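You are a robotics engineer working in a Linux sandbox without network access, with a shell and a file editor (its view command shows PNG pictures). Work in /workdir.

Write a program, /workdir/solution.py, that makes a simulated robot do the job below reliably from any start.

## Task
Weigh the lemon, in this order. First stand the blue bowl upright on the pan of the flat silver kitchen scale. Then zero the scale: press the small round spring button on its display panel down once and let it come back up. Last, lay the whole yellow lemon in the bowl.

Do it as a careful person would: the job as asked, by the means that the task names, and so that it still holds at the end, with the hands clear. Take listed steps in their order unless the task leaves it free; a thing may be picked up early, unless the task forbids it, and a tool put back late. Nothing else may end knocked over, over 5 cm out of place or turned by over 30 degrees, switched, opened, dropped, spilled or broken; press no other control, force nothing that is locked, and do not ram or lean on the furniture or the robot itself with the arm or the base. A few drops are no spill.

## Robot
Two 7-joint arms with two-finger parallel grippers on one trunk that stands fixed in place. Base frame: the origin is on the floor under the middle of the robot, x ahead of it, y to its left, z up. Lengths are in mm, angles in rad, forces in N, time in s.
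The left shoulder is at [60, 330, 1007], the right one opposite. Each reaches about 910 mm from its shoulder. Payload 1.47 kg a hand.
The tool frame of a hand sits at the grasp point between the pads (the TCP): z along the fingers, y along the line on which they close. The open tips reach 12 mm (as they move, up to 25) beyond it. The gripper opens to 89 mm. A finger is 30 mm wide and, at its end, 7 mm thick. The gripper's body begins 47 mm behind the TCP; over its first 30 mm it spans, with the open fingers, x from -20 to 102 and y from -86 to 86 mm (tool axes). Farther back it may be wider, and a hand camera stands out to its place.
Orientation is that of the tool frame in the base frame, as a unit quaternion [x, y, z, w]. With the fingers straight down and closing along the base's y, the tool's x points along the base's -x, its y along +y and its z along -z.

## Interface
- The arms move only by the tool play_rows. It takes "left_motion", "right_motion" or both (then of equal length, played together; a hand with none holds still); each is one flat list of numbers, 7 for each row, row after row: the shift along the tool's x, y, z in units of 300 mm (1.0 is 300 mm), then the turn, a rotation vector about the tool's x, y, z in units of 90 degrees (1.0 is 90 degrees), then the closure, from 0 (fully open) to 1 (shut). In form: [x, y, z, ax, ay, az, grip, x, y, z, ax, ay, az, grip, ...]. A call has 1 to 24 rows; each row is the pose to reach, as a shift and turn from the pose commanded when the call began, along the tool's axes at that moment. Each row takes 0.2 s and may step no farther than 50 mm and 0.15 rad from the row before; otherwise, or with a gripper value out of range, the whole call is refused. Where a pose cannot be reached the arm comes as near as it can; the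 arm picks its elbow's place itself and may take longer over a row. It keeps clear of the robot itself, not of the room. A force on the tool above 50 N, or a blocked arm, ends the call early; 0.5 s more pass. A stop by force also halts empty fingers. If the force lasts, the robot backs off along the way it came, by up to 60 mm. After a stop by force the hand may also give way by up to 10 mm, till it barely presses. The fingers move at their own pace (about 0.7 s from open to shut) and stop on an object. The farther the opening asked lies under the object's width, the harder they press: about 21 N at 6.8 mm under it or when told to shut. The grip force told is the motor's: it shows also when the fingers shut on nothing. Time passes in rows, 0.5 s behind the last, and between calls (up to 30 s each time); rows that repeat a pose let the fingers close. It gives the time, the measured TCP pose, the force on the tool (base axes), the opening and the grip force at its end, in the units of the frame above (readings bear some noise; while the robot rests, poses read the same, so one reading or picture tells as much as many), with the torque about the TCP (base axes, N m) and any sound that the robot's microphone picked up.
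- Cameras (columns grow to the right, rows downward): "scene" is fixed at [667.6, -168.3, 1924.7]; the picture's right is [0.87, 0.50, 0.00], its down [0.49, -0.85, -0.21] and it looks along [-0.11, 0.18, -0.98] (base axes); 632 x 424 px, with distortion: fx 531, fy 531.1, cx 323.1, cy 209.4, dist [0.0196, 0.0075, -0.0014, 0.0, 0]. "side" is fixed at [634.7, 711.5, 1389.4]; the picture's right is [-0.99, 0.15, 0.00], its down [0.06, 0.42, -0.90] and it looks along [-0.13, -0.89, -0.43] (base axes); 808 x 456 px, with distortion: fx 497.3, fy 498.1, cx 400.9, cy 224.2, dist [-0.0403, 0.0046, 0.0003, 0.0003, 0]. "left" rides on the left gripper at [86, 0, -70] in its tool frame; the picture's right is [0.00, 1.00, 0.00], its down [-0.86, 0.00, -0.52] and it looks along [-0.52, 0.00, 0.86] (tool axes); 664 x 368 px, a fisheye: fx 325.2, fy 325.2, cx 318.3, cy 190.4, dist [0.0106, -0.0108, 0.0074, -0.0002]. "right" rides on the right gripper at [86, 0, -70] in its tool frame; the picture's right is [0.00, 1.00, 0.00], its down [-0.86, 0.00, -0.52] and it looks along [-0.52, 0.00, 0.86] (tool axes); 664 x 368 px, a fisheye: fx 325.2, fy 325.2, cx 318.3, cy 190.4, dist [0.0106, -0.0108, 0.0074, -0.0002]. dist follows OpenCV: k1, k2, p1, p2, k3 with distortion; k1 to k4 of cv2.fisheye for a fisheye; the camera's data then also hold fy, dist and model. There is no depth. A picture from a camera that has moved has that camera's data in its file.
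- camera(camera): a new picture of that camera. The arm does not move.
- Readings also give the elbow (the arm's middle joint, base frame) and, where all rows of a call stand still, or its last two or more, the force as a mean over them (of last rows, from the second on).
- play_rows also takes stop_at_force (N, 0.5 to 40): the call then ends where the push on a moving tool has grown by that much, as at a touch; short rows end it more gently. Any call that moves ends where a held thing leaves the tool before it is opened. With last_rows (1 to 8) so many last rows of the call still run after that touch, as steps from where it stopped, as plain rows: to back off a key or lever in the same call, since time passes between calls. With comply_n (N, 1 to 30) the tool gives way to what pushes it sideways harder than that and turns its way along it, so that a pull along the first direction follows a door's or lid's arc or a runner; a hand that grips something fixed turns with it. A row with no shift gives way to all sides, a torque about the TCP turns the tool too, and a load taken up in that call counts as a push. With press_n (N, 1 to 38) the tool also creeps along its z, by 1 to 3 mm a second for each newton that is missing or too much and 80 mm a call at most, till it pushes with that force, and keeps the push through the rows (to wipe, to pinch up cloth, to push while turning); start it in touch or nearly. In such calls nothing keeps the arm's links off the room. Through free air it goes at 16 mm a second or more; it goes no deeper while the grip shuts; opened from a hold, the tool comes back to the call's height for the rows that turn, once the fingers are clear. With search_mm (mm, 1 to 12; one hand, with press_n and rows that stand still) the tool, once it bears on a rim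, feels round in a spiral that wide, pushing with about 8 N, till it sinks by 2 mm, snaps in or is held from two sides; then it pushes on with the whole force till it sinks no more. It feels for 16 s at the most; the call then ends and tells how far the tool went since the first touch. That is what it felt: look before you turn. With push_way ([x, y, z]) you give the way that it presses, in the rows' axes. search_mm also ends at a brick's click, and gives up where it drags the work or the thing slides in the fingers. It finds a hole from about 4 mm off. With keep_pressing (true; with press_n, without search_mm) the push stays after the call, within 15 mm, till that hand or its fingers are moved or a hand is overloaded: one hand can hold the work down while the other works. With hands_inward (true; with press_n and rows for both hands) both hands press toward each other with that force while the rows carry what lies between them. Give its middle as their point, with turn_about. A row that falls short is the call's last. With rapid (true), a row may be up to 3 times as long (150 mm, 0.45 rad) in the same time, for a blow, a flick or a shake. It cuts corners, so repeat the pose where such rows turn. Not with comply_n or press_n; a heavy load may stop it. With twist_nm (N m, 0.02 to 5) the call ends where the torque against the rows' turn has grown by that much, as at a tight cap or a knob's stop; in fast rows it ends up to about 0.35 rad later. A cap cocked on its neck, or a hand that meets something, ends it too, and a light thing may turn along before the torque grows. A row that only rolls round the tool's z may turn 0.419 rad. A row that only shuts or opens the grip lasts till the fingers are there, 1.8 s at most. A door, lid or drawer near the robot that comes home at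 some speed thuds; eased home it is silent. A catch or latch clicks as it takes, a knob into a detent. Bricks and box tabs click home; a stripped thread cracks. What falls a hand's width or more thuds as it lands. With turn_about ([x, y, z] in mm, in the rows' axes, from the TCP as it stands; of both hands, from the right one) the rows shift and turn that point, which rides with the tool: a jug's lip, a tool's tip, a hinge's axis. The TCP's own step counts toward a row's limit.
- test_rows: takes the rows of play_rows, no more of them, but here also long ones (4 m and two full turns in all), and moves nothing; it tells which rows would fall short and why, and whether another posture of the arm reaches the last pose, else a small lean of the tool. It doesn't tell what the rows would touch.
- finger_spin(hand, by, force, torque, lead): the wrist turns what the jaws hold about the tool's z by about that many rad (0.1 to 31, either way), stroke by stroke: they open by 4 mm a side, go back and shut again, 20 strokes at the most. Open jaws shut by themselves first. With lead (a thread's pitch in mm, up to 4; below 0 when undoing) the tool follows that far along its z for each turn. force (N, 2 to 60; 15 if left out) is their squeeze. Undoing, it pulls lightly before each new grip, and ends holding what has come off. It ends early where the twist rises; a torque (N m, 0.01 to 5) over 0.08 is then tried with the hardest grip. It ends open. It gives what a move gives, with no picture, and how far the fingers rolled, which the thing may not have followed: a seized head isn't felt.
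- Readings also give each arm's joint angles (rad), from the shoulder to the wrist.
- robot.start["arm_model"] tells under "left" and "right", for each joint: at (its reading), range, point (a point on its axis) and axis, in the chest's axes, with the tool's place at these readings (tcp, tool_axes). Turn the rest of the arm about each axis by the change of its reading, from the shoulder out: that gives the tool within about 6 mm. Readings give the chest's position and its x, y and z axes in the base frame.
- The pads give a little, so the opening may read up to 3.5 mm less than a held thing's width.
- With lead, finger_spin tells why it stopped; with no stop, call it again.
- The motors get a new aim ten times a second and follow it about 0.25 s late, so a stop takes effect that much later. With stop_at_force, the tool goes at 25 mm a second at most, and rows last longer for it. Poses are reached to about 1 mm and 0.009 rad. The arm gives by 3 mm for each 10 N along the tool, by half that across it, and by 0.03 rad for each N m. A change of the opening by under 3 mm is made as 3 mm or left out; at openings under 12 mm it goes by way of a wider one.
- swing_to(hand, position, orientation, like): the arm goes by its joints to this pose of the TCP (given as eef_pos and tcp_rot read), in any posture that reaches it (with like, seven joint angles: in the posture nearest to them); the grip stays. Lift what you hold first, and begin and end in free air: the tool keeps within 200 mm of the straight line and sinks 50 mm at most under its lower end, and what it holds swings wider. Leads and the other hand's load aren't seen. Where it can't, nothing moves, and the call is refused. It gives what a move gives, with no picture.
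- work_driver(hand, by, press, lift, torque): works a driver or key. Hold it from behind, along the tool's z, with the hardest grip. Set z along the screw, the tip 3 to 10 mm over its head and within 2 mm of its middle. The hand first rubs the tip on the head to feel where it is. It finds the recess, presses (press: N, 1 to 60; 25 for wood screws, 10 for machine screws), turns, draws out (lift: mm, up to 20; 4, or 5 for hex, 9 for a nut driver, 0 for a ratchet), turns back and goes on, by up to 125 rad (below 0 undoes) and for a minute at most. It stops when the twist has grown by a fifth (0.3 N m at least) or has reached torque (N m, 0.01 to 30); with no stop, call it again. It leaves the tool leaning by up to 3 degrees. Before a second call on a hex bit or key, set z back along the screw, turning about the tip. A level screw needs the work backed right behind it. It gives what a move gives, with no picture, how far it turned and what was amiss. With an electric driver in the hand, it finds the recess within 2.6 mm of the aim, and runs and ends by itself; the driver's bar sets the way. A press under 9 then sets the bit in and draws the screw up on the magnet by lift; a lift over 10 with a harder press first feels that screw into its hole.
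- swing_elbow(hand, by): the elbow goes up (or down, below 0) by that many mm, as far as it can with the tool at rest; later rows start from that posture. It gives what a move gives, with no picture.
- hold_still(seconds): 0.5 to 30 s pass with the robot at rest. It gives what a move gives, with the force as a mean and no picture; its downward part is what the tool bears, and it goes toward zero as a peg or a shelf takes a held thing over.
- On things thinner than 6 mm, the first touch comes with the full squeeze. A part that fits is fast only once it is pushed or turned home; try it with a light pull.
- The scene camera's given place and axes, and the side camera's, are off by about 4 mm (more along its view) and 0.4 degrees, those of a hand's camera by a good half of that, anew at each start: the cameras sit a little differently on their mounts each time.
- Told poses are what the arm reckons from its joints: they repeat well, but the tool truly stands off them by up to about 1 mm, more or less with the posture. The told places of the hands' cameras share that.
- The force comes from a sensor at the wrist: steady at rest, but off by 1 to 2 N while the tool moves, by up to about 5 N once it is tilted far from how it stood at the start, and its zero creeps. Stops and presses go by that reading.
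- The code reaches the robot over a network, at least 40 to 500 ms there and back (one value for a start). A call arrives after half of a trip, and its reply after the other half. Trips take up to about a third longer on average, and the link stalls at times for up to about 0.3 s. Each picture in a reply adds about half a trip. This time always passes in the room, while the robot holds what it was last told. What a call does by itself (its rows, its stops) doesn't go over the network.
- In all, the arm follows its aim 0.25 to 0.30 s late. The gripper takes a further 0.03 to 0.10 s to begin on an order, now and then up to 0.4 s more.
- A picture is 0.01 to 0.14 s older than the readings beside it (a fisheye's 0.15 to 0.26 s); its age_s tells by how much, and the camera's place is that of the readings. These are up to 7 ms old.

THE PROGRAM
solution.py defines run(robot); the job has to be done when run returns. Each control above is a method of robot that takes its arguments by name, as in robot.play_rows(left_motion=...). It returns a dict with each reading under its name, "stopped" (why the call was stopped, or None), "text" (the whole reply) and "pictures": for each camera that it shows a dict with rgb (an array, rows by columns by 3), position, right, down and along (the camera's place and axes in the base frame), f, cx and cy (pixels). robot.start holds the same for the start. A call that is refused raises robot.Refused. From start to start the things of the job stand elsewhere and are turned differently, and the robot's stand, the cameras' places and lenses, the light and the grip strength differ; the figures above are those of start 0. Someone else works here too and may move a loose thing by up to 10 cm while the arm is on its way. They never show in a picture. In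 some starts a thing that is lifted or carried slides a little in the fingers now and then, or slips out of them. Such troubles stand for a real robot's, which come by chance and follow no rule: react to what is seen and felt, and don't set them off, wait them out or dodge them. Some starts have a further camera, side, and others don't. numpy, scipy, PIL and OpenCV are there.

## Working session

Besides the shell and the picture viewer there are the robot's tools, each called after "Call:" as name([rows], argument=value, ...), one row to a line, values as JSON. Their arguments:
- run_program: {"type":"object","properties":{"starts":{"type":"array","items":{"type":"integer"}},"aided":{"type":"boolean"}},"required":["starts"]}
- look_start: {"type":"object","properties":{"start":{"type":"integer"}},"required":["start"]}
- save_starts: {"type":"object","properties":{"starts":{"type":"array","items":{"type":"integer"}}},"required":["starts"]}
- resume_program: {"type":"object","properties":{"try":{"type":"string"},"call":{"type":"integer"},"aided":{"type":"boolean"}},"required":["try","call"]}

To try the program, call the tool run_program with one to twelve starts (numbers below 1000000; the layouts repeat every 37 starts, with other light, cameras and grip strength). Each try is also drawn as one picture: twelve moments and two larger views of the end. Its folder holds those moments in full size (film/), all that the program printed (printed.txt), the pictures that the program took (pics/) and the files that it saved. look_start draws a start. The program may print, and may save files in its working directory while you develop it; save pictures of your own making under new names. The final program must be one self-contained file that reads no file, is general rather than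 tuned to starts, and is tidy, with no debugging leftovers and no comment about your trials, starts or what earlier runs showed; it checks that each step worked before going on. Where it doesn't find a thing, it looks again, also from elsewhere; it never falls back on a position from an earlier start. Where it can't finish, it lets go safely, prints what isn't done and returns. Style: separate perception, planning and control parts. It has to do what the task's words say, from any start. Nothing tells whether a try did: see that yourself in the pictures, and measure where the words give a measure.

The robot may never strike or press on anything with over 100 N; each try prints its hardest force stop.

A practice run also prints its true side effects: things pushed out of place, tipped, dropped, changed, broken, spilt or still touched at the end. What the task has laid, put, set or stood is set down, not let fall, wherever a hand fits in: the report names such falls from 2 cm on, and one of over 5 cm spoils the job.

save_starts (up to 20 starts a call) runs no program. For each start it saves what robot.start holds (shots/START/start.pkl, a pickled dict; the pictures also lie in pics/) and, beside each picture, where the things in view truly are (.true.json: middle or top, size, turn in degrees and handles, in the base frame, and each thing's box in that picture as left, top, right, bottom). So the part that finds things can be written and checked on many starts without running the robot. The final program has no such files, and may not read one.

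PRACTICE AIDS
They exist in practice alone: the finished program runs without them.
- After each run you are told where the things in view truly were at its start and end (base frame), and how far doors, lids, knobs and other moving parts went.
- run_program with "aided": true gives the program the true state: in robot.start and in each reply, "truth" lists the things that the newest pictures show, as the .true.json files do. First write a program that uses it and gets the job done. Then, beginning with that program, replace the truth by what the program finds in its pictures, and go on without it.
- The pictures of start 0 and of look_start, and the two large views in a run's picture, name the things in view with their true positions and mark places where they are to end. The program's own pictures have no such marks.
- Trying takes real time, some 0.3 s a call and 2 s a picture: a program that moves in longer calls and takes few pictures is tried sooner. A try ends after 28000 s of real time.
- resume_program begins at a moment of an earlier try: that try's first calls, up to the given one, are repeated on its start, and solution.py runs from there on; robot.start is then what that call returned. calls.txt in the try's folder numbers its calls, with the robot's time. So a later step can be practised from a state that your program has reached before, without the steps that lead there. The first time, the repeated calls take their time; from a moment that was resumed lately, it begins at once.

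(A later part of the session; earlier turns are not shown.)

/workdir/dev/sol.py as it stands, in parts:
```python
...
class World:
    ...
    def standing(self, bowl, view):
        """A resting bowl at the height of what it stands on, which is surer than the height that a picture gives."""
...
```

View /workdir/dev/z.png

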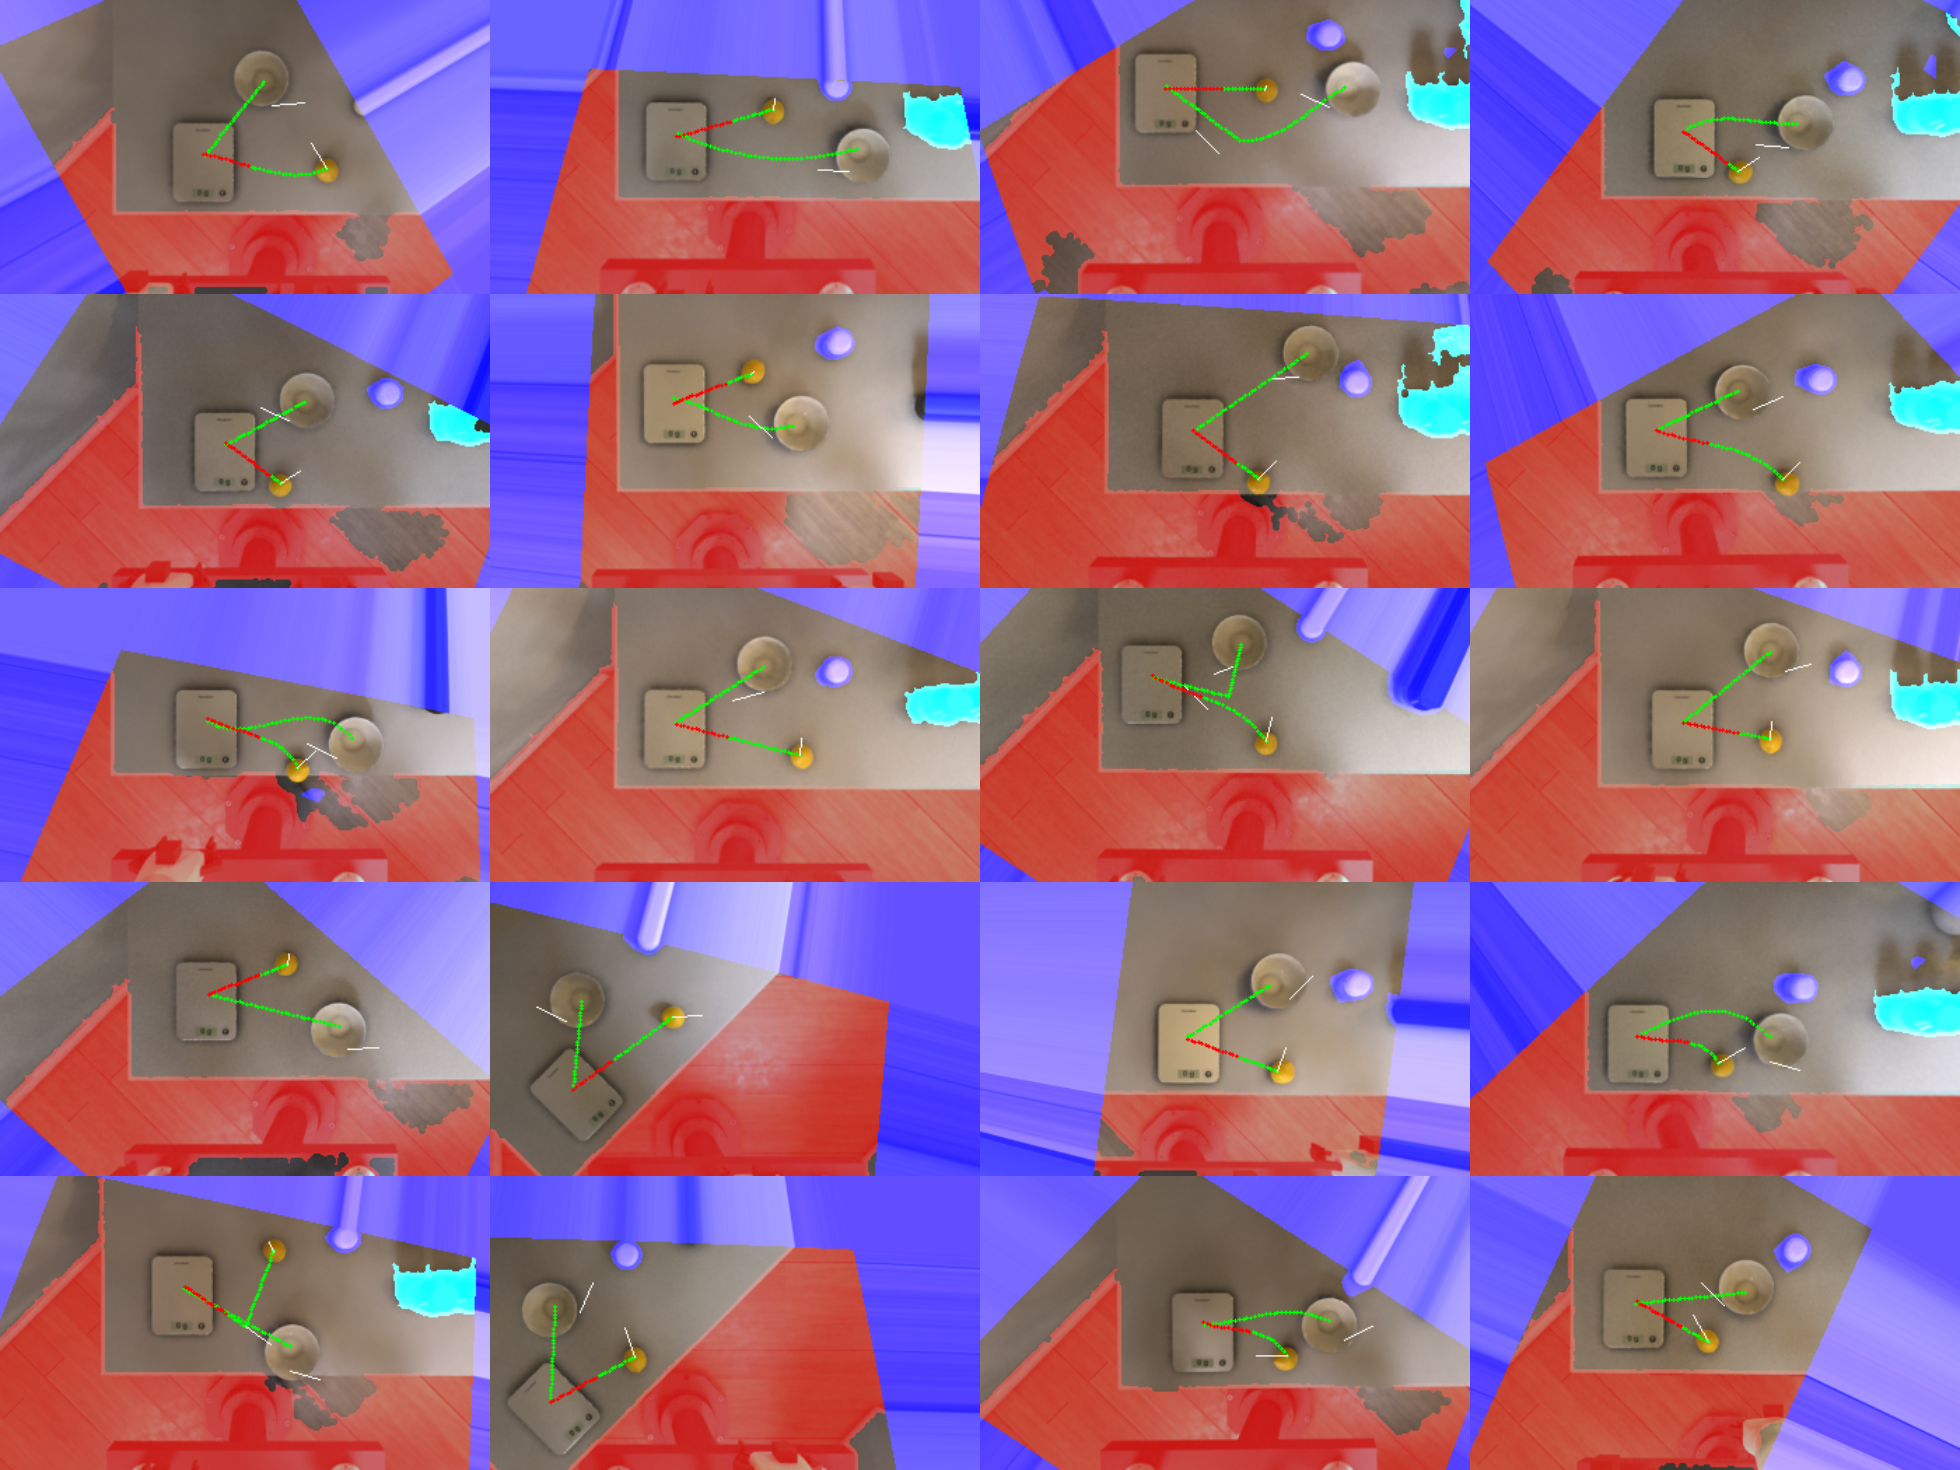

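Call:
run_program(starts=[2,7,8,10,12,13,16,17], aided=true)

```text
start 2: the program ran to its end; ended at 207 s after 135 calls; force stops 0; side effects: none; picture: runs/005_start2/film.png
truly, at the start (base frame, mm): cereal bowl middle [786.0, -351.0, 949.0], turned 122.0 degrees; kitchen scale pan top [791.0, 159.0, 933.0], turned -90.0 degrees; kitchen scale tare button middle [687.0, 104.0, 934.0], slid to -0.0 (shut 0.0, open 2.0); lemon middle [783.0, -123.0, 941.0], turned 109.0 degrees
truly, at the end (base frame, mm): cereal bowl middle [792.0, 159.0, 967.0], turned 162.0 degrees; kitchen scale pan top [791.0, 159.0, 933.0], turned -90.0 degrees; kitchen scale tare button middle [687.0, 104.0, 934.0], slid to -0.0 (shut 0.0, open 2.0); lemon middle [792.0, 161.0, 967.0], turned 117.0 degrees
truly, parts that move: kitchen scale tare button slides from 0 (shut) to 2 (open) mm: -0 at the start, -0 to 2 on the way, -0 at the end; dial turns from 0 (shut) to 355 (open) degrees: 0 at the start, 0 to 0 on the way, 0 at the end; pantry drawer slides from 0 (shut) to 400 (open) mm: 0 at the start, 0 to 0 on the way, 0 at the end; baking drawer slides from 0 (shut) to 400 (open) mm: 0 at the start, 0 to 0 on the way, 0 at the end
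Done: the bowl stands on the zeroed scale with the lemon in it.

start 7: the program ran to its end; ended at 161 s after 97 calls; force stops 0; side effects: none; picture: runs/005_start7/film.png
truly, at the start (base frame, mm): cereal bowl middle [758.0, -61.0, 949.0], turned 166.0 degrees; kitchen scale pan top [648.0, 172.0, 933.0], turned -90.0 degrees; kitchen scale tare button middle [544.0, 117.0, 934.0], slid to -0.0 (shut 0.0, open 2.0); lemon middle [500.0, -190.0, 941.0], turned -109.0 degrees; kitchen scale middle [630.0, 172.0, 924.0], turned -90.0 degrees
truly, at the end (base frame, mm): cereal bowl middle [649.0, 172.0, 967.0], turned -175.0 degrees; kitchen scale pan top [648.0, 172.0, 933.0], turned -90.0 degrees; kitchen scale tare button middle [544.0, 117.0, 934.0], slid to -0.0 (shut 0.0, open 2.0); lemon middle [643.0, 172.0, 968.0], turned -87.0 degrees
truly, parts that move: kitchen scale tare button slides from 0 (shut) to 2 (open) mm: -0 at the start, -0 to 2 on the way, -0 at the end; baking drawer slides from 0 (shut) to 400 (open) mm: 0 at the start, 0 to 0 on the way, 0 at the end; dial turns from 0 (shut) to 355 (open) degrees: 0 at the start, 0 to 0 on the way, 0 at the end; pantry drawer slides from 0 (shut) to 400 (open) mm: 0 at the start, 0 to 0 on the way, 0 at the end
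Done: the bowl stands on the zeroed scale with the lemon in it.

start 8: the program ran to its end; ended at 157 s after 98 calls; force stops 0; side effects: none; picture: runs/005_start8/film.png
truly, at the start (base frame, mm): cereal bowl middle [608.0, -315.0, 949.0], turned -148.0 degrees; kitchen scale pan top [658.0, 97.0, 933.0], turned -90.0 degrees; kitchen scale tare button middle [554.0, 42.0, 934.0], slid to -0.0 (shut 0.0, open 2.0); lemon middle [526.0, -159.0, 941.0], turned -122.0 degrees; kitchen scale middle [640.0, 97.0, 924.0], turned -90.0 degrees
truly, at the end (base frame, mm): cereal bowl middle [659.0, 101.0, 967.0], turned -110.0 degrees; kitchen scale pan top [658.0, 97.0, 933.0], turned -90.0 degrees; kitchen scale tare button middle [554.0, 42.0, 934.0], slid to -0.0 (shut 0.0, open 2.0); lemon middle [660.0, 104.0, 967.0], turned -148.0 degrees
truly, parts that move: kitchen scale tare button slides from 0 (shut) to 2 (open) mm: -0 at the start, -0 to 2 on the way, -0 at the end; baking drawer slides from 0 (shut) to 400 (open) mm: 0 at the start, 0 to 0 on the way, 0 at the end; dial turns from 0 (shut) to 355 (open) degrees: 0 at the start, 0 to 0 on the way, 0 at the end; pantry drawer slides from 0 (shut) to 400 (open) mm: 0 at the start, 0 to 0 on the way, 0 at the end
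Done: the bowl stands on the zeroed scale with the lemon in it.

start 10: the program ran to its end; ended at 264 s after 135 calls; force stops 0; side effects: none; picture: runs/005_start10/film.png
truly, at the start (base frame, mm): cereal bowl middle [873.0, -39.0, 949.0], turned -112.0 degrees; kitchen scale pan top [775.0, 214.0, 933.0], turned -90.0 degrees; kitchen scale tare button middle [671.0, 159.0, 934.0], slid to -0.0 (shut 0.0, open 2.0); lemon middle [593.0, -110.0, 941.0], turned -89.0 degrees
truly, at the end (base frame, mm): cereal bowl middle [775.0, 210.0, 967.0], turned -90.0 degrees; kitchen scale pan top [775.0, 214.0, 933.0], turned -90.0 degrees; kitchen scale tare button middle [671.0, 159.0, 934.0], slid to -0.0 (shut 0.0, open 2.0); lemon middle [775.0, 209.0, 969.0], turned -96.0 degrees
truly, parts that move: kitchen scale tare button slides from 0 (shut) to 2 (open) mm: -0 at the start, -0 to 2 on the way, -0 at the end; dial turns from 0 (shut) to 355 (open) degrees: 0 at the start, 0 to 0 on the way, 0 at the end; baking drawer slides from 0 (shut) to 400 (open) mm: 0 at the start, 0 to 0 on the way, 0 at the end; pantry drawer slides from 0 (shut) to 400 (open) mm: 0 at the start, 0 to 0 on the way, 0 at the end
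Done: the bowl stands on the zeroed scale with the lemon in it.

start 12: the program ran to its end; ended at 186 s after 118 calls; force stops 0; side effects: none; picture: runs/005_start12/film.png
truly, at the start (base frame, mm): cereal bowl middle [623.0, -269.0, 949.0], turned 152.0 degrees; kitchen scale pan top [715.0, 105.0, 933.0], turned -90.0 degrees; kitchen scale tare button middle [611.0, 50.0, 934.0], slid to -0.0 (shut 0.0, open 2.0); lemon middle [802.0, -123.0, 941.0], turned 92.0 degrees; kitchen scale middle [697.0, 105.0, 924.0], turned -90.0 degrees
truly, at the end (base frame, mm): cereal bowl middle [715.0, 116.0, 967.0], turned 169.0 degrees; kitchen scale pan top [715.0, 105.0, 933.0], turned -90.0 degrees; kitchen scale tare button middle [611.0, 50.0, 934.0], slid to -0.0 (shut 0.0, open 2.0); lemon middle [716.0, 122.0, 967.0], turned 154.0 degrees
truly, parts that move: kitchen scale tare button slides from 0 (shut) to 2 (open) mm: -0 at the start, -0 to 2 on the way, -0 at the end; baking drawer slides from 0 (shut) to 400 (open) mm: 0 at the start, 0 to 0 on the way, 0 at the end; dial turns from 0 (shut) to 355 (open) degrees: 0 at the start, 0 to 0 on the way, 0 at the end; pantry drawer slides from 0 (shut) to 400 (open) mm: 0 at the start, 0 to 0 on the way, 0 at the end
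Done: the bowl stands on the zeroed scale with the lemon in it.

start 13: the program ran to its end; ended at 167 s after 99 calls; force stops 0; side effects: none; picture: runs/005_start13/film.png
truly, at the start (base frame, mm): cereal bowl middle [697.0, 445.0, 949.0], turned 68.0 degrees; kitchen scale pan top [447.0, 472.0, 933.0], turned -45.0 degrees; kitchen scale tare button middle [412.0, 359.0, 934.0], slid to -0.0 (shut 0.0, open 2.0); lemon middle [650.0, 186.0, 941.0], turned 28.0 degrees; kitchen scale middle [434.0, 459.0, 924.0], turned -45.0 degrees
truly, at the end (base frame, mm): cereal bowl middle [446.0, 472.0, 967.0], turned 47.0 degrees; kitchen scale pan top [447.0, 472.0, 933.0], turned -45.0 degrees; kitchen scale tare button middle [412.0, 359.0, 934.0], slid to -0.0 (shut 0.0, open 2.0); lemon middle [449.0, 469.0, 967.0], turned 48.0 degrees; kitchen scale middle [434.0, 459.0, 924.0], turned -45.0 degrees
truly, parts that move: kitchen scale tare button slides from 0 (shut) to 2 (open) mm: -0 at the start, -0 to 2 on the way, -0 at the end; baking drawer slides from 0 (shut) to 400 (open) mm: 0 at the start, 0 to 0 on the way, 0 at the end; dial turns from 0 (shut) to 355 (open) degrees: 0 at the start, 0 to 0 on the way, 0 at the end; pantry drawer slides from 0 (shut) to 400 (open) mm: 0 at the start, 0 to 0 on the way, 0 at the end
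Done: the bowl stands on the zeroed scale with the lemon in it.

start 16: the program ran to its end; ended at 211 s after 128 calls; force stops 0; side effects: none; picture: runs/005_start16/film.png
truly, at the start (base frame, mm): cereal bowl middle [551.0, -128.0, 949.0], turned 41.0 degrees; kitchen scale pan top [715.0, 176.0, 933.0], turned -90.0 degrees; kitchen scale tare button middle [611.0, 120.0, 934.0], slid to -0.0 (shut 0.0, open 2.0); lemon middle [823.0, -82.0, 941.0], turned 143.0 degrees; kitchen scale middle [697.0, 175.0, 924.0], turned -90.0 degrees
truly, at the end (base frame, mm): cereal bowl middle [714.0, 175.0, 967.0], turned 82.0 degrees; kitchen scale pan top [715.0, 176.0, 933.0], turned -90.0 degrees; kitchen scale tare button middle [611.0, 120.0, 934.0], slid to -0.0 (shut 0.0, open 2.0); lemon middle [714.0, 174.0, 967.0], turned -78.0 degrees
truly, parts that move: kitchen scale tare button slides from 0 (shut) to 2 (open) mm: -0 at the start, -0 to 2 on the way, -0 at the end; baking drawer slides from 0 (shut) to 400 (open) mm: 0 at the start, 0 to 0 on the way, 0 at the end; dial turns from 0 (shut) to 355 (open) degrees: 0 at the start, 0 to 0 on the way, 0 at the end; pantry drawer slides from 0 (shut) to 400 (open) mm: 0 at the start, 0 to 0 on the way, 0 at the end
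Done: the bowl stands on the zeroed scale with the lemon in it.

start 17: the program ran to its end; ended at 151 s after 101 calls; force stops 0; side effects: none; picture: runs/005_start17/film.png
truly, at the start (base frame, mm): cereal bowl middle [667.0, 506.0, 949.0], turned 149.0 degrees; kitchen scale pan top [397.0, 519.0, 933.0], turned -45.0 degrees; kitchen scale tare button middle [362.0, 406.0, 934.0], slid to -0.0 (shut 0.0, open 2.0); lemon middle [526.0, 277.0, 941.0], turned 133.0 degrees; kitchen scale middle [384.0, 506.0, 924.0], turned -45.0 degrees
truly, at the end (base frame, mm): cereal bowl middle [399.0, 522.0, 967.0], turned -174.0 degrees; kitchen scale pan top [397.0, 519.0, 933.0], turned -45.0 degrees; kitchen scale tare button middle [362.0, 406.0, 934.0], slid to -0.0 (shut 0.0, open 2.0); lemon middle [398.0, 518.0, 967.0], turned 158.0 degrees; kitchen scale middle [384.0, 506.0, 924.0], turned -45.0 degrees
truly, parts that move: kitchen scale tare button slides from 0 (shut) to 2 (open) mm: -0 at the start, -0 to 2 on the way, -0 at the end; baking drawer slides from 0 (shut) to 400 (open) mm: 0 at the start, 0 to 0 on the way, 0 at the end; dial turns from 0 (shut) to 355 (open) degrees: 0 at the start, 0 to 0 on the way, 0 at the end; pantry drawer slides from 0 (shut) to 400 (open) mm: 0 at the start, 0 to 0 on the way, 0 at the end
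Done: the bowl stands on the zeroed scale with the lemon in it.
```

```bash
cd /workdir
cut -c1-170 runs/005_start2/trace.txt | head -120
```

```text
  . 1 2.2 swing l [269.8, 429.1, 1254.9] F[0.1, 0.2, 0.3] o88.8
  . 2 4.7 swing r [270.5, -428.9, 1254.9] F[-0.1, 0.4, 0.1] o88.8
  c 4 scene bowl[786.0, -351.0, 949.0]t0 pan[791.0, 159.0, 933.0]tNone lemon[783.0, -123.0, 941.0]t51
  # detect scale [790.8 164.7 933. ] False
  # detect bowl [ 786.6 -344.9  983. ] 0.0
  # detect lemon [ 782.5 -116.5  945. ] False
  . 5 11.2 swing r [749.7, -344.4, 1150.1] F[-0.3, 0.4, 0.7] o88.8
  . 6 12.7 play_ r [748.1, -343.8, 1108.5] F[0.1, 0.2, 0.3] o88.8
  c 8 right bowl[786.0, -351.0, 949.0]t0 pan[791.0, 159.0, 933.0]tNone lemon[783.0, -123.0, 941.0]t51
  # detect bowl [ 788.1 -349.5  983. ] 0.0
  . 9 16.6 play_ r [748.2, -344.0, 1149.9] F[0.2, 0.3, -0.2] o88.8
  . 10 18.1 swing r [684.8, -281.3, 1150.2] F[-0.2, -0.3, 0.2] o88.8
  . 11 19.5 play_ r [704.9, -280.2, 1077.3] F[0.0, 0.2, -0.1] o88.8
  . 12 21.1 play_ r [704.8, -280.1, 1077.4] F[0.1, 0.3, 0.2] o44.4
  c 14 right bowl[786.0, -351.0, 949.0]t0 pan[791.0, 159.0, 933.0]tNone lemon[783.0, -123.0, 941.0]t51
  # detect bowl [ 786.9 -349.4  983. ] 0.0
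  . 15 24.0 play_ r [718.5, -292.4, 1026.1] F[0.1, 0.0, 0.1] o44.4
  c 17 right bowl[786.0, -351.0, 949.0]t0 pan[791.0, 159.0, 933.0]tNone lemon[783.0, -123.0, 941.0]t51
  # detect bowl [ 787.6 -349.6  983. ] 0.0
  . 18 28.9 play_ r [733.4, -303.9, 974.8] F[-0.1, 0.0, 0.2] o44.4
  # plan right -0.34 [636. -44. 915.]
  . 19 31.4 play_ r [733.2, -304.1, 975.4] F[0.3, 0.0, -0.3] o12.4
  . 20 33.8 play_ r [733.8, -304.0, 999.5] F[-0.1, -0.1, -3.3] o12.4
  c 22 right bowl[789.0, -352.0, 976.0]t1 pan[791.0, 159.0, 933.0]tNone lemon[783.0, -123.0, 941.0]t51
  # held [ 790.4 -352.  1010.1] [ 2.2 -2.5  2.9] 1.47 0.82
  # delivery 0.04
  . 23 39.0 play_ r [564.5, -18.6, 998.2] F[0.2, -0.4, -3.2] o12.4
  c 25 right bowl[633.0, -44.0, 973.0]t0 pan[791.0, 159.0, 933.0]tNone lemon[783.0, -123.0, 941.0]t51
  # held [ 634.4  -44.8 1006.1] [ 0.1 -0.7 -1.2] 0.75 0.78
  . 26 41.4 play_ r [565.2, -18.5, 994.9] F[-0.1, -0.1, -3.6] o12.4
  c 28 right bowl[634.0, -44.0, 970.0]t0 pan[791.0, 159.0, 933.0]tNone lemon[783.0, -123.0, 941.0]t51
  # held [ 635.6  -44.7 1002.9] [ 0.2 -0.3 -0.3] 0.85 0.78
  . 30 47.0 play_ r [565.8, -18.7, 973.1] F[0.0, 0.3, -2.0] o12.4 stopped in row 14 (right hand): the force on the tool changed by as much as was asked; the commanded pos
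  . 31 48.0 play_ r [565.8, -18.7, 973.1] F[-0.1, 0.1, -0.4] o12.4
  . 33 50.4 play_ r [565.4, -18.7, 972.1] F[0.1, 0.0, -0.1] o43.9
  . 34 52.6 play_ r [540.2, -10.2, 1047.9] F[0.1, -0.2, 0.0] o43.9
  . 35 54.2 play_ r [540.9, -10.4, 1148.9] F[0.2, -0.2, -0.2] o43.9
  . 36 56.0 swing r [270.0, -429.1, 1255.7] F[0.0, -0.1, 0.1] o43.9
  c 38 scene bowl[634.0, -44.0, 949.0]t0 pan[791.0, 159.0, 933.0]tNone lemon[783.0, -123.0, 941.0]t51
  # detect scale [790.7 164.8 933. ] False
  # detect bowl [634.8 -38.1 983. ] 0.0
  # detect lemon [ 782.7 -116.   945. ] False
  . 39 62.1 swing l [714.1, 163.6, 1150.0] F[-0.5, 0.1, 0.0] o88.8
  . 40 63.2 play_ l [714.7, 165.1, 1128.3] F[-0.5, -0.1, 0.5] o88.8
  c 42 left bowl[634.0, -44.0, 949.0]t0 pan[791.0, 159.0, 933.0]tNone lemon[783.0, -123.0, 941.0]t51
  # detect scale [793.6 159.  933. ] False
  . 43 66.3 swing l [604.2, -16.7, 1149.2] F[-0.3, -0.2, 0.1] o88.8
  . 44 68.5 play_ l [601.8, -19.2, 1109.1] F[-0.3, -0.2, 0.3] o88.8
  c 46 left bowl[634.0, -44.0, 949.0]t0 pan[791.0, 159.0, 933.0]tNone lemon[783.0, -123.0, 941.0]t51
  # detect bowl [636.3 -44.9 983. ] 0.0
  . 47 72.0 play_ l [601.5, -18.7, 1149.8] F[-0.1, -0.2, 0.3] o88.8
  . 48 73.6 swing l [527.8, -44.9, 1149.8] F[-0.3, -0.3, 0.2] o88.8
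  . 49 75.0 play_ l [528.2, -45.1, 1078.0] F[-0.3, -0.2, 0.0] o88.8
  . 50 76.6 play_ l [528.2, -45.1, 1077.8] F[-0.3, -0.1, 0.1] o44.4
  c 52 left bowl[634.0, -44.0, 949.0]t0 pan[791.0, 159.0, 933.0]tNone lemon[783.0, -123.0, 941.0]t51
  # detect bowl [633.6 -45.6 983. ] 0.0
  . 53 79.6 play_ l [543.8, -44.9, 1026.8] F[-0.4, -0.1, 0.2] o44.4
  c 55 left bowl[634.0, -44.0, 949.0]t0 pan[791.0, 159.0, 933.0]tNone lemon[783.0, -123.0, 941.0]t51
  # detect bowl [633.3 -46.3 983. ] 0.0
  . 56 84.5 play_ l [563.3, -46.4, 974.3] F[-0.5, 0.0, 0.3] o44.4
  # plan left -0.3 [793.6 159.  933. ]
  . 57 86.9 play_ l [563.1, -46.0, 973.3] F[-0.5, -0.4, -0.1] o12.8
  . 58 89.2 play_ l [562.6, -46.4, 1000.1] F[-0.5, 0.0, -3.3] o12.8
  c 60 left bowl[636.0, -46.0, 977.0]t1 pan[791.0, 159.0, 933.0]tNone lemon[783.0, -123.0, 941.0]t51
  # held [ 636.9  -47.  1008.7] [ 4.1 -0.4 -1.4] 1.66 0.88
  # delivery 0.09
  . 61 93.4 play_ l [723.5, 134.3, 1013.8] F[-0.8, -0.4, -3.1] o12.4
  c 63 left bowl[794.0, 157.0, 987.0]t2 pan[791.0, 159.0, 933.0]tNone lemon[783.0, -123.0, 941.0]t51
  # held [ 793.8  158.2 1018.9] [ 0.2 -1.2 -2.1] 1.94 0.81
  . 64 95.8 play_ l [721.3, 137.5, 1016.4] F[-0.5, -0.1, -3.2] o12.4
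  c 66 left bowl[792.0, 160.0, 989.0]t2 pan[791.0, 159.0, 933.0]tNone lemon[783.0, -123.0, 941.0]t51
  # held [ 792.6  161.3 1020.3] [ 0.7  0.1 -1. ] 1.83 0.83
  . 68 101.6 play_ l [721.1, 137.2, 995.3] F[-0.5, -0.1, -1.9] o12.4 stopped in row 14 (left hand): the force on the tool changed by as much as was asked; the commanded p
  . 69 102.5 play_ l [722.0, 137.5, 995.0] F[-1.4, -0.7, 0.8] o12.4
  . 71 106.0 play_ l [721.3, 137.5, 994.1] F[-0.6, 0.0, 0.0] o43.9
  . 72 108.2 play_ l [697.0, 129.4, 1069.2] F[-0.6, 0.0, 0.1] o43.9
  . 73 109.8 play_ l [658.4, 141.3, 1150.0] F[-0.9, -0.2, 0.0] o43.9
  . 74 111.5 swing l [716.9, 158.5, 1149.9] F[-0.4, -0.1, -0.1] o43.9
  . 75 112.7 play_ l [717.3, 158.8, 1128.5] F[-0.6, -0.3, 0.0] o43.9
  . 76 114.3 play_ l [717.2, 158.6, 1128.8] F[-0.6, -0.2, 0.1] o88.8
  c 78 left bowl[792.0, 160.0, 967.0]t0 pan[791.0, 159.0, 933.0]tNone lemon[783.0, -123.0, 941.0]t51
  # detect scale [793.6 158.9 933. ] False
  # detect bowl [ 794.6  159.3 1001. ] 0.0
  . 79 118.7 swing l [605.7, 134.2, 1150.5] F[-0.1, -0.1, -0.2] o88.8
  . 80 120.5 play_ l [681.4, 108.3, 1033.5] F[-0.2, 0.0, 0.3] o88.8
  c 82 left bowl[792.0, 160.0, 967.0]t0 pan[791.0, 159.0, 933.0]tNone lemon[783.0, -123.0, 941.0]t51
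  # detect scale [790.1 156.6 933. ] False
  # button [689.4 104.3 935.5] [686.  101.8 935.5] [685.6 101.4 935.5]
  . 83 123.8 play_ l [681.1, 108.5, 1033.8] F[-0.3, 0.1, 0.1] o0.0
  . 84 126.0 play_ l [687.1, 100.9, 966.5] F[0.0, 0.1, 0.3] o0.0
  . 86 128.2 play_ l [686.9, 100.6, 964.7] F[-0.2, 0.0, 0.1] o0.0
  . 87 129.4 play_ l [687.0, 100.8, 963.8] F[-0.1, 0.0, -0.1] o0.0
  . 88 130.6 play_ l [686.8, 100.9, 961.8] F[-0.3, 0.2, -0.1] o0.0
  . 89 131.8 play_ l [686.8, 100.9, 960.9] F[-0.4, 0.0, 0.0] o0.0
  . 90 133.1 play_ l [687.0, 100.7, 960.0] F[-0.3, -0.1, 1.5] o0.0
  . 91 134.3 play_ l [686.8, 100.8, 959.0] F[-0.5, 0.1, 2.5] o0.0 heard: click
  . 92 135.4 play_ l [687.1, 100.7, 958.2] F[-0.9, 0.2, 3.2] o0.0
  . 93 136.6 play_ l [687.1, 100.7, 957.7] F[-1.5, 0.5, 4.5] o0.0
  . 94 138.2 play_ l [687.6, 100.9, 973.1] F[-0.4, -0.1, -0.3] o0.0
  . 95 140.1 play_ l [676.8, 104.3, 1035.1] F[-0.4, 0.1, 0.0] o0.0
  . 96 141.9 play_ l [601.9, 132.3, 1150.1] F[-0.5, -0.3, -0.1] o0.0
  . 97 144.4 swing l [713.9, 156.3, 1149.5] F[-0.8, -0.3, -0.4] o0.0
  . 98 145.6 play_ l [713.9, 156.3, 1130.1] F[-0.9, -0.2, 0.1] o0.0
  . 99 147.4 play_ l [713.8, 156.3, 1129.7] F[-0.7, -0.4, 0.0] o88.8
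  c 101 left bowl[792.0, 160.0, 967.0]t0 pan[791.0, 159.0, 933.0]tNone lemon[783.0, -123.0, 941.0]t51
  # detect scale [793.6 158.9 933. ] False
  # pressed True False
  # detect bowl [ 794.5  159.3 1001. ] 0.0
  . 102 152.6 swing l [269.9, 429.4, 1255.2] F[0.0, 0.1, 0.2] o88.8
  . 103 154.5 swing r [746.5, -126.0, 1149.8] F[-0.9, 0.2, 0.3] o43.9
  . 104 156.1 play_ r [747.5, -127.4, 1051.2] F[-1.0, -0.2, 0.2] o43.9
  . 105 157.7 play_ r [747.4, -127.5, 1051.0] F[-0.7, -0.2, 0.1] o88.8
  c 107 right bowl[792.0, 160.0, 967.0]t0 pan[791.0, 159.0, 933.0]tNone lemon[783.0, -123.0, 941.0]t51
  # detect lemon [ 782.  -121.7  945. ] False
  . 108 161.2 play_ r [747.5, -127.6, 1150.5] F[-0.3, -0.1, 0.0] o88.8
  . 109 163.2 swing r [270.1, -429.2, 1255.5] F[-0.6, -0.3, 0.0] o88.8
  . 110 166.2 swing l [692.1, -80.2, 1150.4] F[-0.9, -0.3, -0.2] o88.8
  . 111 168.8 play_ l [708.6, -93.5, 1026.0] F[-0.8, -0.5, -0.3] o88.8
  . 112 169.9 play_ l [708.5, -93.5, 1026.3] F[-0.9, -0.4, -0.4] o88.8
  c 114 left bowl[792.0, 160.0, 967.0]t0 pan[791.0, 159.0, 933.0]tNone lemon[783.0, -123.0, 941.0]t51
```

```bash
cd /workdir && cut -c1-170 runs/005_start12/trace.txt
```

```text
  . 1 2.2 swing l [269.9, 428.8, 1254.8] F[0.0, -0.2, 0.0] o88.8
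  . 2 4.5 swing r [269.8, -428.9, 1254.7] F[-0.3, -0.3, -0.3] o88.8
  c 4 scene bowl[623.0, -269.0, 949.0]t0 pan[715.0, 105.0, 933.0]tNone lemon[802.0, -123.0, 941.0]t51
  # detect scale [716.5 100.9 933. ] False
  # detect bowl [ 624.9 -271.8  983. ] 0.0
  # detect lemon [ 802.2 -126.   945. ] False
  . 5 10.6 swing r [645.4, 70.1, 1150.4] F[0.2, 0.2, -0.6] o88.8
  . 6 11.8 play_ r [645.9, 69.2, 1128.8] F[0.2, 0.3, -0.3] o88.8
  c 8 right bowl[623.0, -269.0, 949.0]t0 pan[715.0, 105.0, 933.0]tNone lemon[802.0, -123.0, 941.0]t51
  # detect scale [714.1 108.8 933. ] False
  . 9 15.5 swing r [588.3, -274.6, 1150.6] F[0.2, 0.3, -0.4] o88.8
  . 10 17.7 play_ r [586.9, -276.7, 1108.1] F[0.0, 0.6, -0.4] o88.8
  c 12 right bowl[623.0, -269.0, 949.0]t0 pan[715.0, 105.0, 933.0]tNone lemon[802.0, -123.0, 941.0]t51
  # detect bowl [ 625.1 -265.8  983. ] 0.0
  . 13 21.3 play_ r [587.3, -276.4, 1150.6] F[0.2, 0.2, -0.8] o88.8
  . 14 23.4 swing r [523.1, -302.8, 1150.7] F[0.0, 0.3, -0.5] o88.8
  . 15 24.8 play_ r [523.4, -302.6, 1077.8] F[-0.1, -0.4, -0.3] o88.8
  . 16 26.4 play_ r [523.4, -302.7, 1077.9] F[0.1, -0.3, -0.5] o43.5
  c 18 right bowl[623.0, -269.0, 949.0]t0 pan[715.0, 105.0, 933.0]tNone lemon[802.0, -123.0, 941.0]t51
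  # detect bowl [ 629.6 -267.1  983. ] 0.0
  . 19 29.7 play_ r [545.3, -298.1, 1025.8] F[0.0, -0.1, -0.5] o43.5
  c 21 right bowl[589.0, -336.0, 949.0]t0 pan[715.0, 105.0, 933.0]tNone lemon[802.0, -123.0, 941.0]t51
  # detect bowl [ 595.2 -335.   983. ] 0.0
  . 22 33.1 play_ r [527.8, -304.1, 1077.8] F[0.1, -0.1, -0.7] o43.5
  . 23 34.5 play_ r [527.0, -303.9, 1149.8] F[0.4, -0.1, -0.3] o43.5
  . 24 36.7 swing r [557.4, -334.5, 1150.1] F[-0.3, 0.0, -0.2] o43.5
  . 25 38.1 play_ r [557.6, -334.4, 1108.6] F[-0.5, 0.3, -0.5] o43.5
  . 26 39.7 play_ r [557.9, -334.6, 1108.5] F[-0.4, 0.2, -0.1] o88.5
  c 28 right bowl[589.0, -336.0, 949.0]t0 pan[715.0, 105.0, 933.0]tNone lemon[802.0, -123.0, 941.0]t51
  # detect bowl [ 591.6 -332.3  983. ] 0.0
  . 29 43.0 play_ r [557.6, -334.5, 1149.7] F[0.2, 0.0, -0.5] o88.5
  . 30 45.0 swing r [490.3, -369.6, 1150.3] F[0.2, 0.2, -0.3] o88.5
  . 31 46.4 play_ r [488.7, -369.5, 1077.4] F[0.1, -0.1, -0.3] o88.5
  . 32 48.0 play_ r [488.6, -369.4, 1077.5] F[0.1, -0.3, -0.2] o44.0
  c 34 right bowl[589.0, -336.0, 949.0]t0 pan[715.0, 105.0, 933.0]tNone lemon[802.0, -123.0, 941.0]t51
  # detect bowl [ 596.  -333.4  983. ] 0.0
  . 35 51.0 play_ r [511.6, -363.6, 1026.6] F[0.2, 0.1, -0.1] o44.0
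  c 37 right bowl[589.0, -336.0, 949.0]t0 pan[715.0, 105.0, 933.0]tNone lemon[802.0, -123.0, 941.0]t51
  # detect bowl [ 596.  -332.8  983. ] 0.0
  . 38 56.0 play_ r [529.2, -357.4, 974.1] F[0.1, 0.3, 0.2] o44.0
  # plan right -0.03 [714.1 108.8 933. ]
  . 39 58.4 play_ r [529.7, -357.7, 974.5] F[0.2, 0.1, 0.0] o12.5
  . 40 60.8 play_ r [529.0, -357.2, 998.7] F[0.1, 0.1, -3.6] o12.5
  c 42 right bowl[595.0, -333.0, 976.0]t1 pan[715.0, 105.0, 933.0]tNone lemon[802.0, -123.0, 941.0]t51
  # held [ 592.  -334.9 1012.1] [-3.3 -2.5  4.8] 4.3 0.49
  # delivery 0.17
  . 43 66.8 play_ r [660.5, 62.2, 1012.6] F[0.2, 0.1, -3.5] o11.5
  c 45 right bowl[718.0, 111.0, 980.0]t1 pan[715.0, 105.0, 933.0]tNone lemon[802.0, -123.0, 941.0]t51
  # held [ 713.3  104.1 1021.5] [-1.1 -3.9  0.2] 1.12 0.59
  . 46 69.4 play_ r [660.4, 68.1, 1012.8] F[0.0, 0.4, -3.0] o11.5
  c 48 right bowl[718.0, 117.0, 980.0]t1 pan[715.0, 105.0, 933.0]tNone lemon[802.0, -123.0, 941.0]t51
  # held [ 712.4  108.5 1024.3] [-1.  -1.4  2.5] 1.78 0.55
  . 50 74.4 play_ r [660.7, 68.0, 999.9] F[0.2, -0.2, -1.2] o11.5 stopped in row 11 (right hand): the force on the tool changed by as much as was asked; the commanded pos
  . 51 75.4 play_ r [660.6, 67.8, 999.7] F[-0.3, -0.4, 0.9] o11.5
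  . 53 78.7 play_ r [660.2, 67.3, 999.3] F[-0.1, -0.1, -0.1] o44.5
  . 54 80.9 play_ r [640.5, 50.8, 1073.6] F[0.0, 0.2, -0.4] o44.5
  . 55 82.6 play_ r [607.5, 28.6, 1149.8] F[-0.1, -0.2, -0.3] o44.5
  . 56 85.3 swing r [270.6, -428.3, 1254.9] F[0.0, -0.1, -0.2] o44.5
  . 57 88.9 swing l [638.8, 111.8, 1150.5] F[0.0, 0.4, 0.0] o88.8
  . 58 90.1 play_ l [638.8, 112.4, 1128.7] F[0.0, 0.3, 0.0] o88.8
  c 60 left bowl[718.0, 117.0, 967.0]t0 pan[715.0, 105.0, 933.0]tNone lemon[802.0, -123.0, 941.0]t51
  # detect scale [718.2 106.8 933. ] False
  # detect bowl [ 722.5  118.5 1001. ] 0.0
  . 61 94.6 swing l [542.3, 88.4, 1150.0] F[-0.2, 0.2, -0.1] o88.8
  . 62 96.4 play_ l [615.0, 51.4, 1034.6] F[-0.4, 0.1, -0.3] o88.8
  c 64 left bowl[718.0, 117.0, 967.0]t0 pan[715.0, 105.0, 933.0]tNone lemon[802.0, -123.0, 941.0]t51
  # detect scale [714.  102.1 933. ] False
  # button [614.1  52.  935.5] [610.1  46.9 935.5] [610.1  46.8 935.5]
  . 65 99.5 play_ l [614.8, 51.5, 1034.4] F[-0.1, 0.3, -0.3] o0.0
  . 66 101.7 play_ l [609.2, 46.8, 966.6] F[-0.2, 0.1, -0.2] o0.0
  . 68 104.0 play_ l [609.1, 46.8, 964.8] F[-0.2, 0.2, -0.2] o0.0
  . 69 105.2 play_ l [609.3, 46.8, 963.8] F[0.0, 0.0, -0.3] o0.0
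  . 70 106.4 play_ l [609.3, 46.7, 961.7] F[-0.1, 0.1, -0.2] o0.0
  . 71 107.6 play_ l [609.3, 46.8, 960.7] F[-0.1, 0.1, -0.1] o0.0
  . 72 108.8 play_ l [609.4, 46.8, 959.3] F[0.1, 0.4, 0.8] o0.0
  . 73 110.0 play_ l [609.0, 46.5, 958.4] F[-0.1, 0.2, 1.8] o0.0 heard: click
  . 74 111.2 play_ l [609.0, 46.5, 958.0] F[-0.8, 0.6, 2.8] o0.0
  . 75 112.4 play_ l [609.0, 46.5, 958.0] F[-1.6, 1.0, 4.7] o0.0
  . 76 114.0 play_ l [610.4, 47.2, 973.6] F[-0.1, 0.0, -0.5] o0.0
  . 77 115.8 play_ l [609.8, 46.8, 1034.1] F[-0.3, 0.3, -0.4] o0.0
  . 78 117.7 play_ l [538.5, 82.8, 1150.5] F[-0.1, 0.3, -0.4] o0.0
  . 79 120.5 swing l [638.9, 105.9, 1149.7] F[0.1, 0.1, -0.4] o0.0
  . 80 121.7 play_ l [638.9, 105.7, 1129.1] F[0.1, 0.1, -0.2] o0.0
  . 81 123.5 play_ l [639.1, 105.2, 1129.3] F[-0.2, 0.4, -0.3] o88.8
  c 83 left bowl[718.0, 117.0, 967.0]t0 pan[715.0, 105.0, 933.0]tNone lemon[802.0, -123.0, 941.0]t51
  # detect scale [718.  106.4 933. ] False
  # pressed True False
  # detect bowl [ 722.3  118.1 1001. ] 0.0
  . 84 127.9 swing l [269.6, 429.2, 1255.1] F[0.0, -0.1, -0.5] o88.8
  . 85 131.3 swing r [746.5, -142.4, 1150.2] F[0.1, 0.1, -0.7] o44.5
  . 86 133.7 play_ r [765.6, -135.3, 1050.7] F[0.2, 0.1, -0.1] o44.5
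  . 87 135.3 play_ r [765.9, -135.2, 1051.0] F[0.2, 0.3, -0.5] o88.5
  c 89 right bowl[718.0, 117.0, 967.0]t0 pan[715.0, 105.0, 933.0]tNone lemon[802.0, -123.0, 941.0]t51
  # detect lemon [ 800.7 -118.6  945. ] False
  . 90 138.8 play_ r [747.1, -140.6, 1149.7] F[-0.5, -0.2, -1.1] o88.5
  . 91 140.6 swing r [702.9, -109.6, 1149.9] F[0.2, 0.2, -0.9] o88.5
  . 92 142.4 play_ r [741.0, -96.4, 1039.4] F[-0.2, 0.0, -0.6] o88.5
  . 93 143.6 play_ r [740.9, -96.3, 1039.9] F[0.0, 0.1, -0.6] o88.5
  c 95 right bowl[718.0, 117.0, 967.0]t0 pan[715.0, 105.0, 933.0]tNone lemon[802.0, -123.0, 941.0]t51
  # detect lemon [ 802.8 -118.9  945. ] False
  . 96 146.6 play_ r [771.3, -107.8, 993.9] F[-0.4, -0.1, -0.3] o88.5
  c 98 right bowl[718.0, 117.0, 967.0]t0 pan[715.0, 105.0, 933.0]tNone lemon[802.0, -123.0, 941.0]t51
  # detect lemon [ 802.6 -118.9  945. ] False
  . 99 150.9 play_ r [801.2, -118.5, 948.8] F[0.2, 0.2, -0.1] o88.5
  # plan right 4.82 [722.3 118.1 944. ]
  . 100 153.1 play_ r [801.1, -118.0, 949.8] F[0.5, 0.0, 2.2] o56.0
  . 101 154.7 play_ r [800.6, -117.9, 973.9] F[0.1, 0.0, -2.0] o56.0
  # delivery 4.45
  . 102 158.2 play_ r [720.7, 116.8, 1056.0] F[-0.1, 0.3, -1.2] o56.0
  c 104 right bowl[718.0, 117.0, 967.0]t0 pan[715.0, 105.0, 933.0]tNone lemon[723.0, 118.0, 1048.0]t49
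  # detect bowl [ 717.5  119.6 1001. ] 0.0
  . 105 163.1 play_ r [716.0, 118.5, 999.5] F[0.2, -0.3, -1.7] o56.0
  . 107 167.9 play_ r [716.1, 118.5, 975.9] F[-0.1, -0.3, -0.1] o56.0 stopped in row 16 (right hand): the force on the tool changed by as much as was asked; the commanded
  . 108 168.9 play_ r [716.1, 118.5, 975.9] F[0.0, -0.2, 1.2] o56.0
  . 110 171.4 play_ r [716.0, 118.8, 975.4] F[0.5, 0.3, 1.8] o67.2
  . 111 173.6 play_ r [676.2, 91.1, 1038.1] F[0.1, -0.4, -0.6] o67.5
  . 112 175.2 play_ r [659.2, 80.4, 1150.1] F[0.3, -0.1, -0.6] o67.5
  . 113 177.3 swing r [269.8, -429.3, 1255.1] F[0.0, -0.3, 0.0] o67.5
  . 114 180.2 swing l [642.3, 110.4, 1150.9] F[0.2, 0.0, -0.4] o88.8
  . 115 181.4 play_ l [642.8, 109.8, 1127.5] F[0.0, -0.1, -0.4] o88.8
  c 117 left bowl[715.0, 116.0, 967.0]t0 pan[715.0, 105.0, 933.0]tNone lemon[716.0, 122.0, 967.0]t51
  # detect scale [718.1 106.3 933. ] False
  # detect bowl [ 719.   117.8 1001. ] 0.0
  # detect lemon [717.5 120.4 974. ] False
PRINT Done: the bowl stands on the zeroed scale with the lemon in it.
  . 118 185.9 swing l [270.5, 429.3, 1254.5] F[-0.3, -0.1, -0.6] o88.8
```

```bash
cd /workdir && for s in 7 8 10 13 16 17; do echo == $s; grep -B1 "# held" runs/005_start$s/trace.txt | grep -v "^--" | cut -c1-75 | paste - - ; done; ls runs/005_start12/pics/*.png | xargs -n1 basename | tr '\n' ' '
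```

```text
== 7
  c 26 right bowl[760.0, -60.0, 977.0]t1 pan[648.0, 172.0, 933.0]tNone lemo	  # held [ 759.7  -60.7 1010.1] [1.1 1.2 0.5] 0.85 0.73
  c 29 right bowl[649.0, 173.0, 988.0]t0 pan[648.0, 172.0, 933.0]tNone lemo	  # held [ 649.   173.2 1021.3] [-0.2 -0.2  0.4] 0.46 0.72
  c 32 right bowl[650.0, 173.0, 986.0]t0 pan[648.0, 172.0, 933.0]tNone lemo	  # held [ 650.1  174.  1019.5] [0.6 0.5 0.2] 0.58 0.72
== 8
  c 26 right bowl[609.0, -318.0, 976.0]t1 pan[658.0, 97.0, 933.0]tNone lemo	  # held [ 610.4 -321.5 1006.2] [ 2.6 -6.5 -2.1] 2.15 0.69
  c 29 right bowl[653.0, 99.0, 992.0]t1 pan[658.0, 97.0, 933.0]tNone lemon[	  # held [ 655.8   96.9 1023.6] [-1.6 -0.3  1. ] 0.97 0.65
  c 32 right bowl[657.0, 99.0, 989.0]t1 pan[658.0, 97.0, 933.0]tNone lemon[	  # held [ 646.    99.7 1030.7] [-14.2   1.9   9.3] 4.19 0.62
== 10
  c 22 right bowl[874.0, -39.0, 978.0]t3 pan[775.0, 214.0, 933.0]tNone lemo	  # held [ 871.   -40.4 1011.3] [-0.6  1.   2.1] 3.76 0.95
  c 25 right bowl[730.0, -11.0, 974.0]t0 pan[775.0, 214.0, 933.0]tNone lemo	  # held [ 728.   -12.5 1008.2] [-0.5  0.6 -0.4] 0.25 0.97
  c 28 right bowl[729.0, -9.0, 969.0]t0 pan[775.0, 214.0, 933.0]tNone lemon	  # held [ 727.9  -10.7 1003.4] [ 0.5 -0.2  0.2] 0.33 0.95
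  c 60 left bowl[729.0, -8.0, 974.0]t0 pan[775.0, 214.0, 933.0]tNone lemon[	  # held [ 730.8   -5.1 1004.6] [ 4.2  3.2 -3.5] 0.45 0.89
  c 63 left bowl[776.0, 209.0, 991.0]t0 pan[775.0, 214.0, 933.0]tNone lemon	  # held [ 776.8  213.  1021.4] [-0.3  0.4 -0.3] 0.37 0.8
  c 66 left bowl[775.0, 210.0, 991.0]t0 pan[775.0, 214.0, 933.0]tNone lemon	  # held [ 774.8  213.3 1021.5] [-0.5 -0.4 -0.1] 0.31 0.81
== 13
  c 26 left bowl[701.0, 439.0, 977.0]t0 pan[447.0, 472.0, 933.0]tNone lemon	  # held [ 696.4  446.8 1017.3] [-4.3  5.6  7.9] 3.2 0.54
  c 29 left bowl[449.0, 470.0, 988.0]t1 pan[447.0, 472.0, 933.0]tNone lemon	  # held [ 450.6  468.6 1026.1] [ 2.6 -3.3  5.6] 1.07 0.66
  c 32 left bowl[446.0, 472.0, 983.0]t1 pan[447.0, 472.0, 933.0]tNone lemon	  # held [ 447.5  471.6 1021.9] [-0.1  1.1  0.8] 0.95 0.61
== 16
  c 26 left bowl[557.0, -126.0, 979.0]t1 pan[715.0, 176.0, 933.0]tNone lemo	  # held [ 558.8 -125.2 1014.2] [3.9 1.4 5.5] 1.86 0.83
  c 29 left bowl[715.0, 175.0, 988.0]t0 pan[715.0, 176.0, 933.0]tNone lemon	  # held [ 716.3  177.6 1022.8] [ 0.2 -0.   0.6] 0.44 0.67
  c 32 left bowl[714.0, 175.0, 985.0]t0 pan[715.0, 176.0, 933.0]tNone lemon	  # held [ 715.5  178.1 1020. ] [ 0.  -0.1 -0.5] 0.45 0.67
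== 17
  c 26 left bowl[669.0, 503.0, 973.0]t2 pan[397.0, 519.0, 933.0]tNone lemon	  # held [ 666.8  503.9 1001.4] [-1.6  4.3 -5.5] 1.94 0.73
  c 29 left bowl[401.0, 522.0, 992.0]t1 pan[397.0, 519.0, 933.0]tNone lemon	  # held [ 398.6  520.7 1021.2] [ 0.8 -0.3  0.3] 0.51 0.6
  c 32 left bowl[399.0, 522.0, 992.0]t1 pan[397.0, 519.0, 933.0]tNone lemon	  # held [ 396.2  520.8 1021. ] [-0.1 -0.4 -0.1] 0.59 0.6
000_left.png 000_right.png 000_scene.png 000_side.png 005_scene.png 010_right.png 015_right.png 022_right.png 026_right.png 034_right.png 042_right.png 045_right.png 052_right.png 056_right.png 059_right.png 074_left.png 079_left.png 102_left.png 110_right.png 117_right.png 120_right.png 127_right.png 142_left.png 
```

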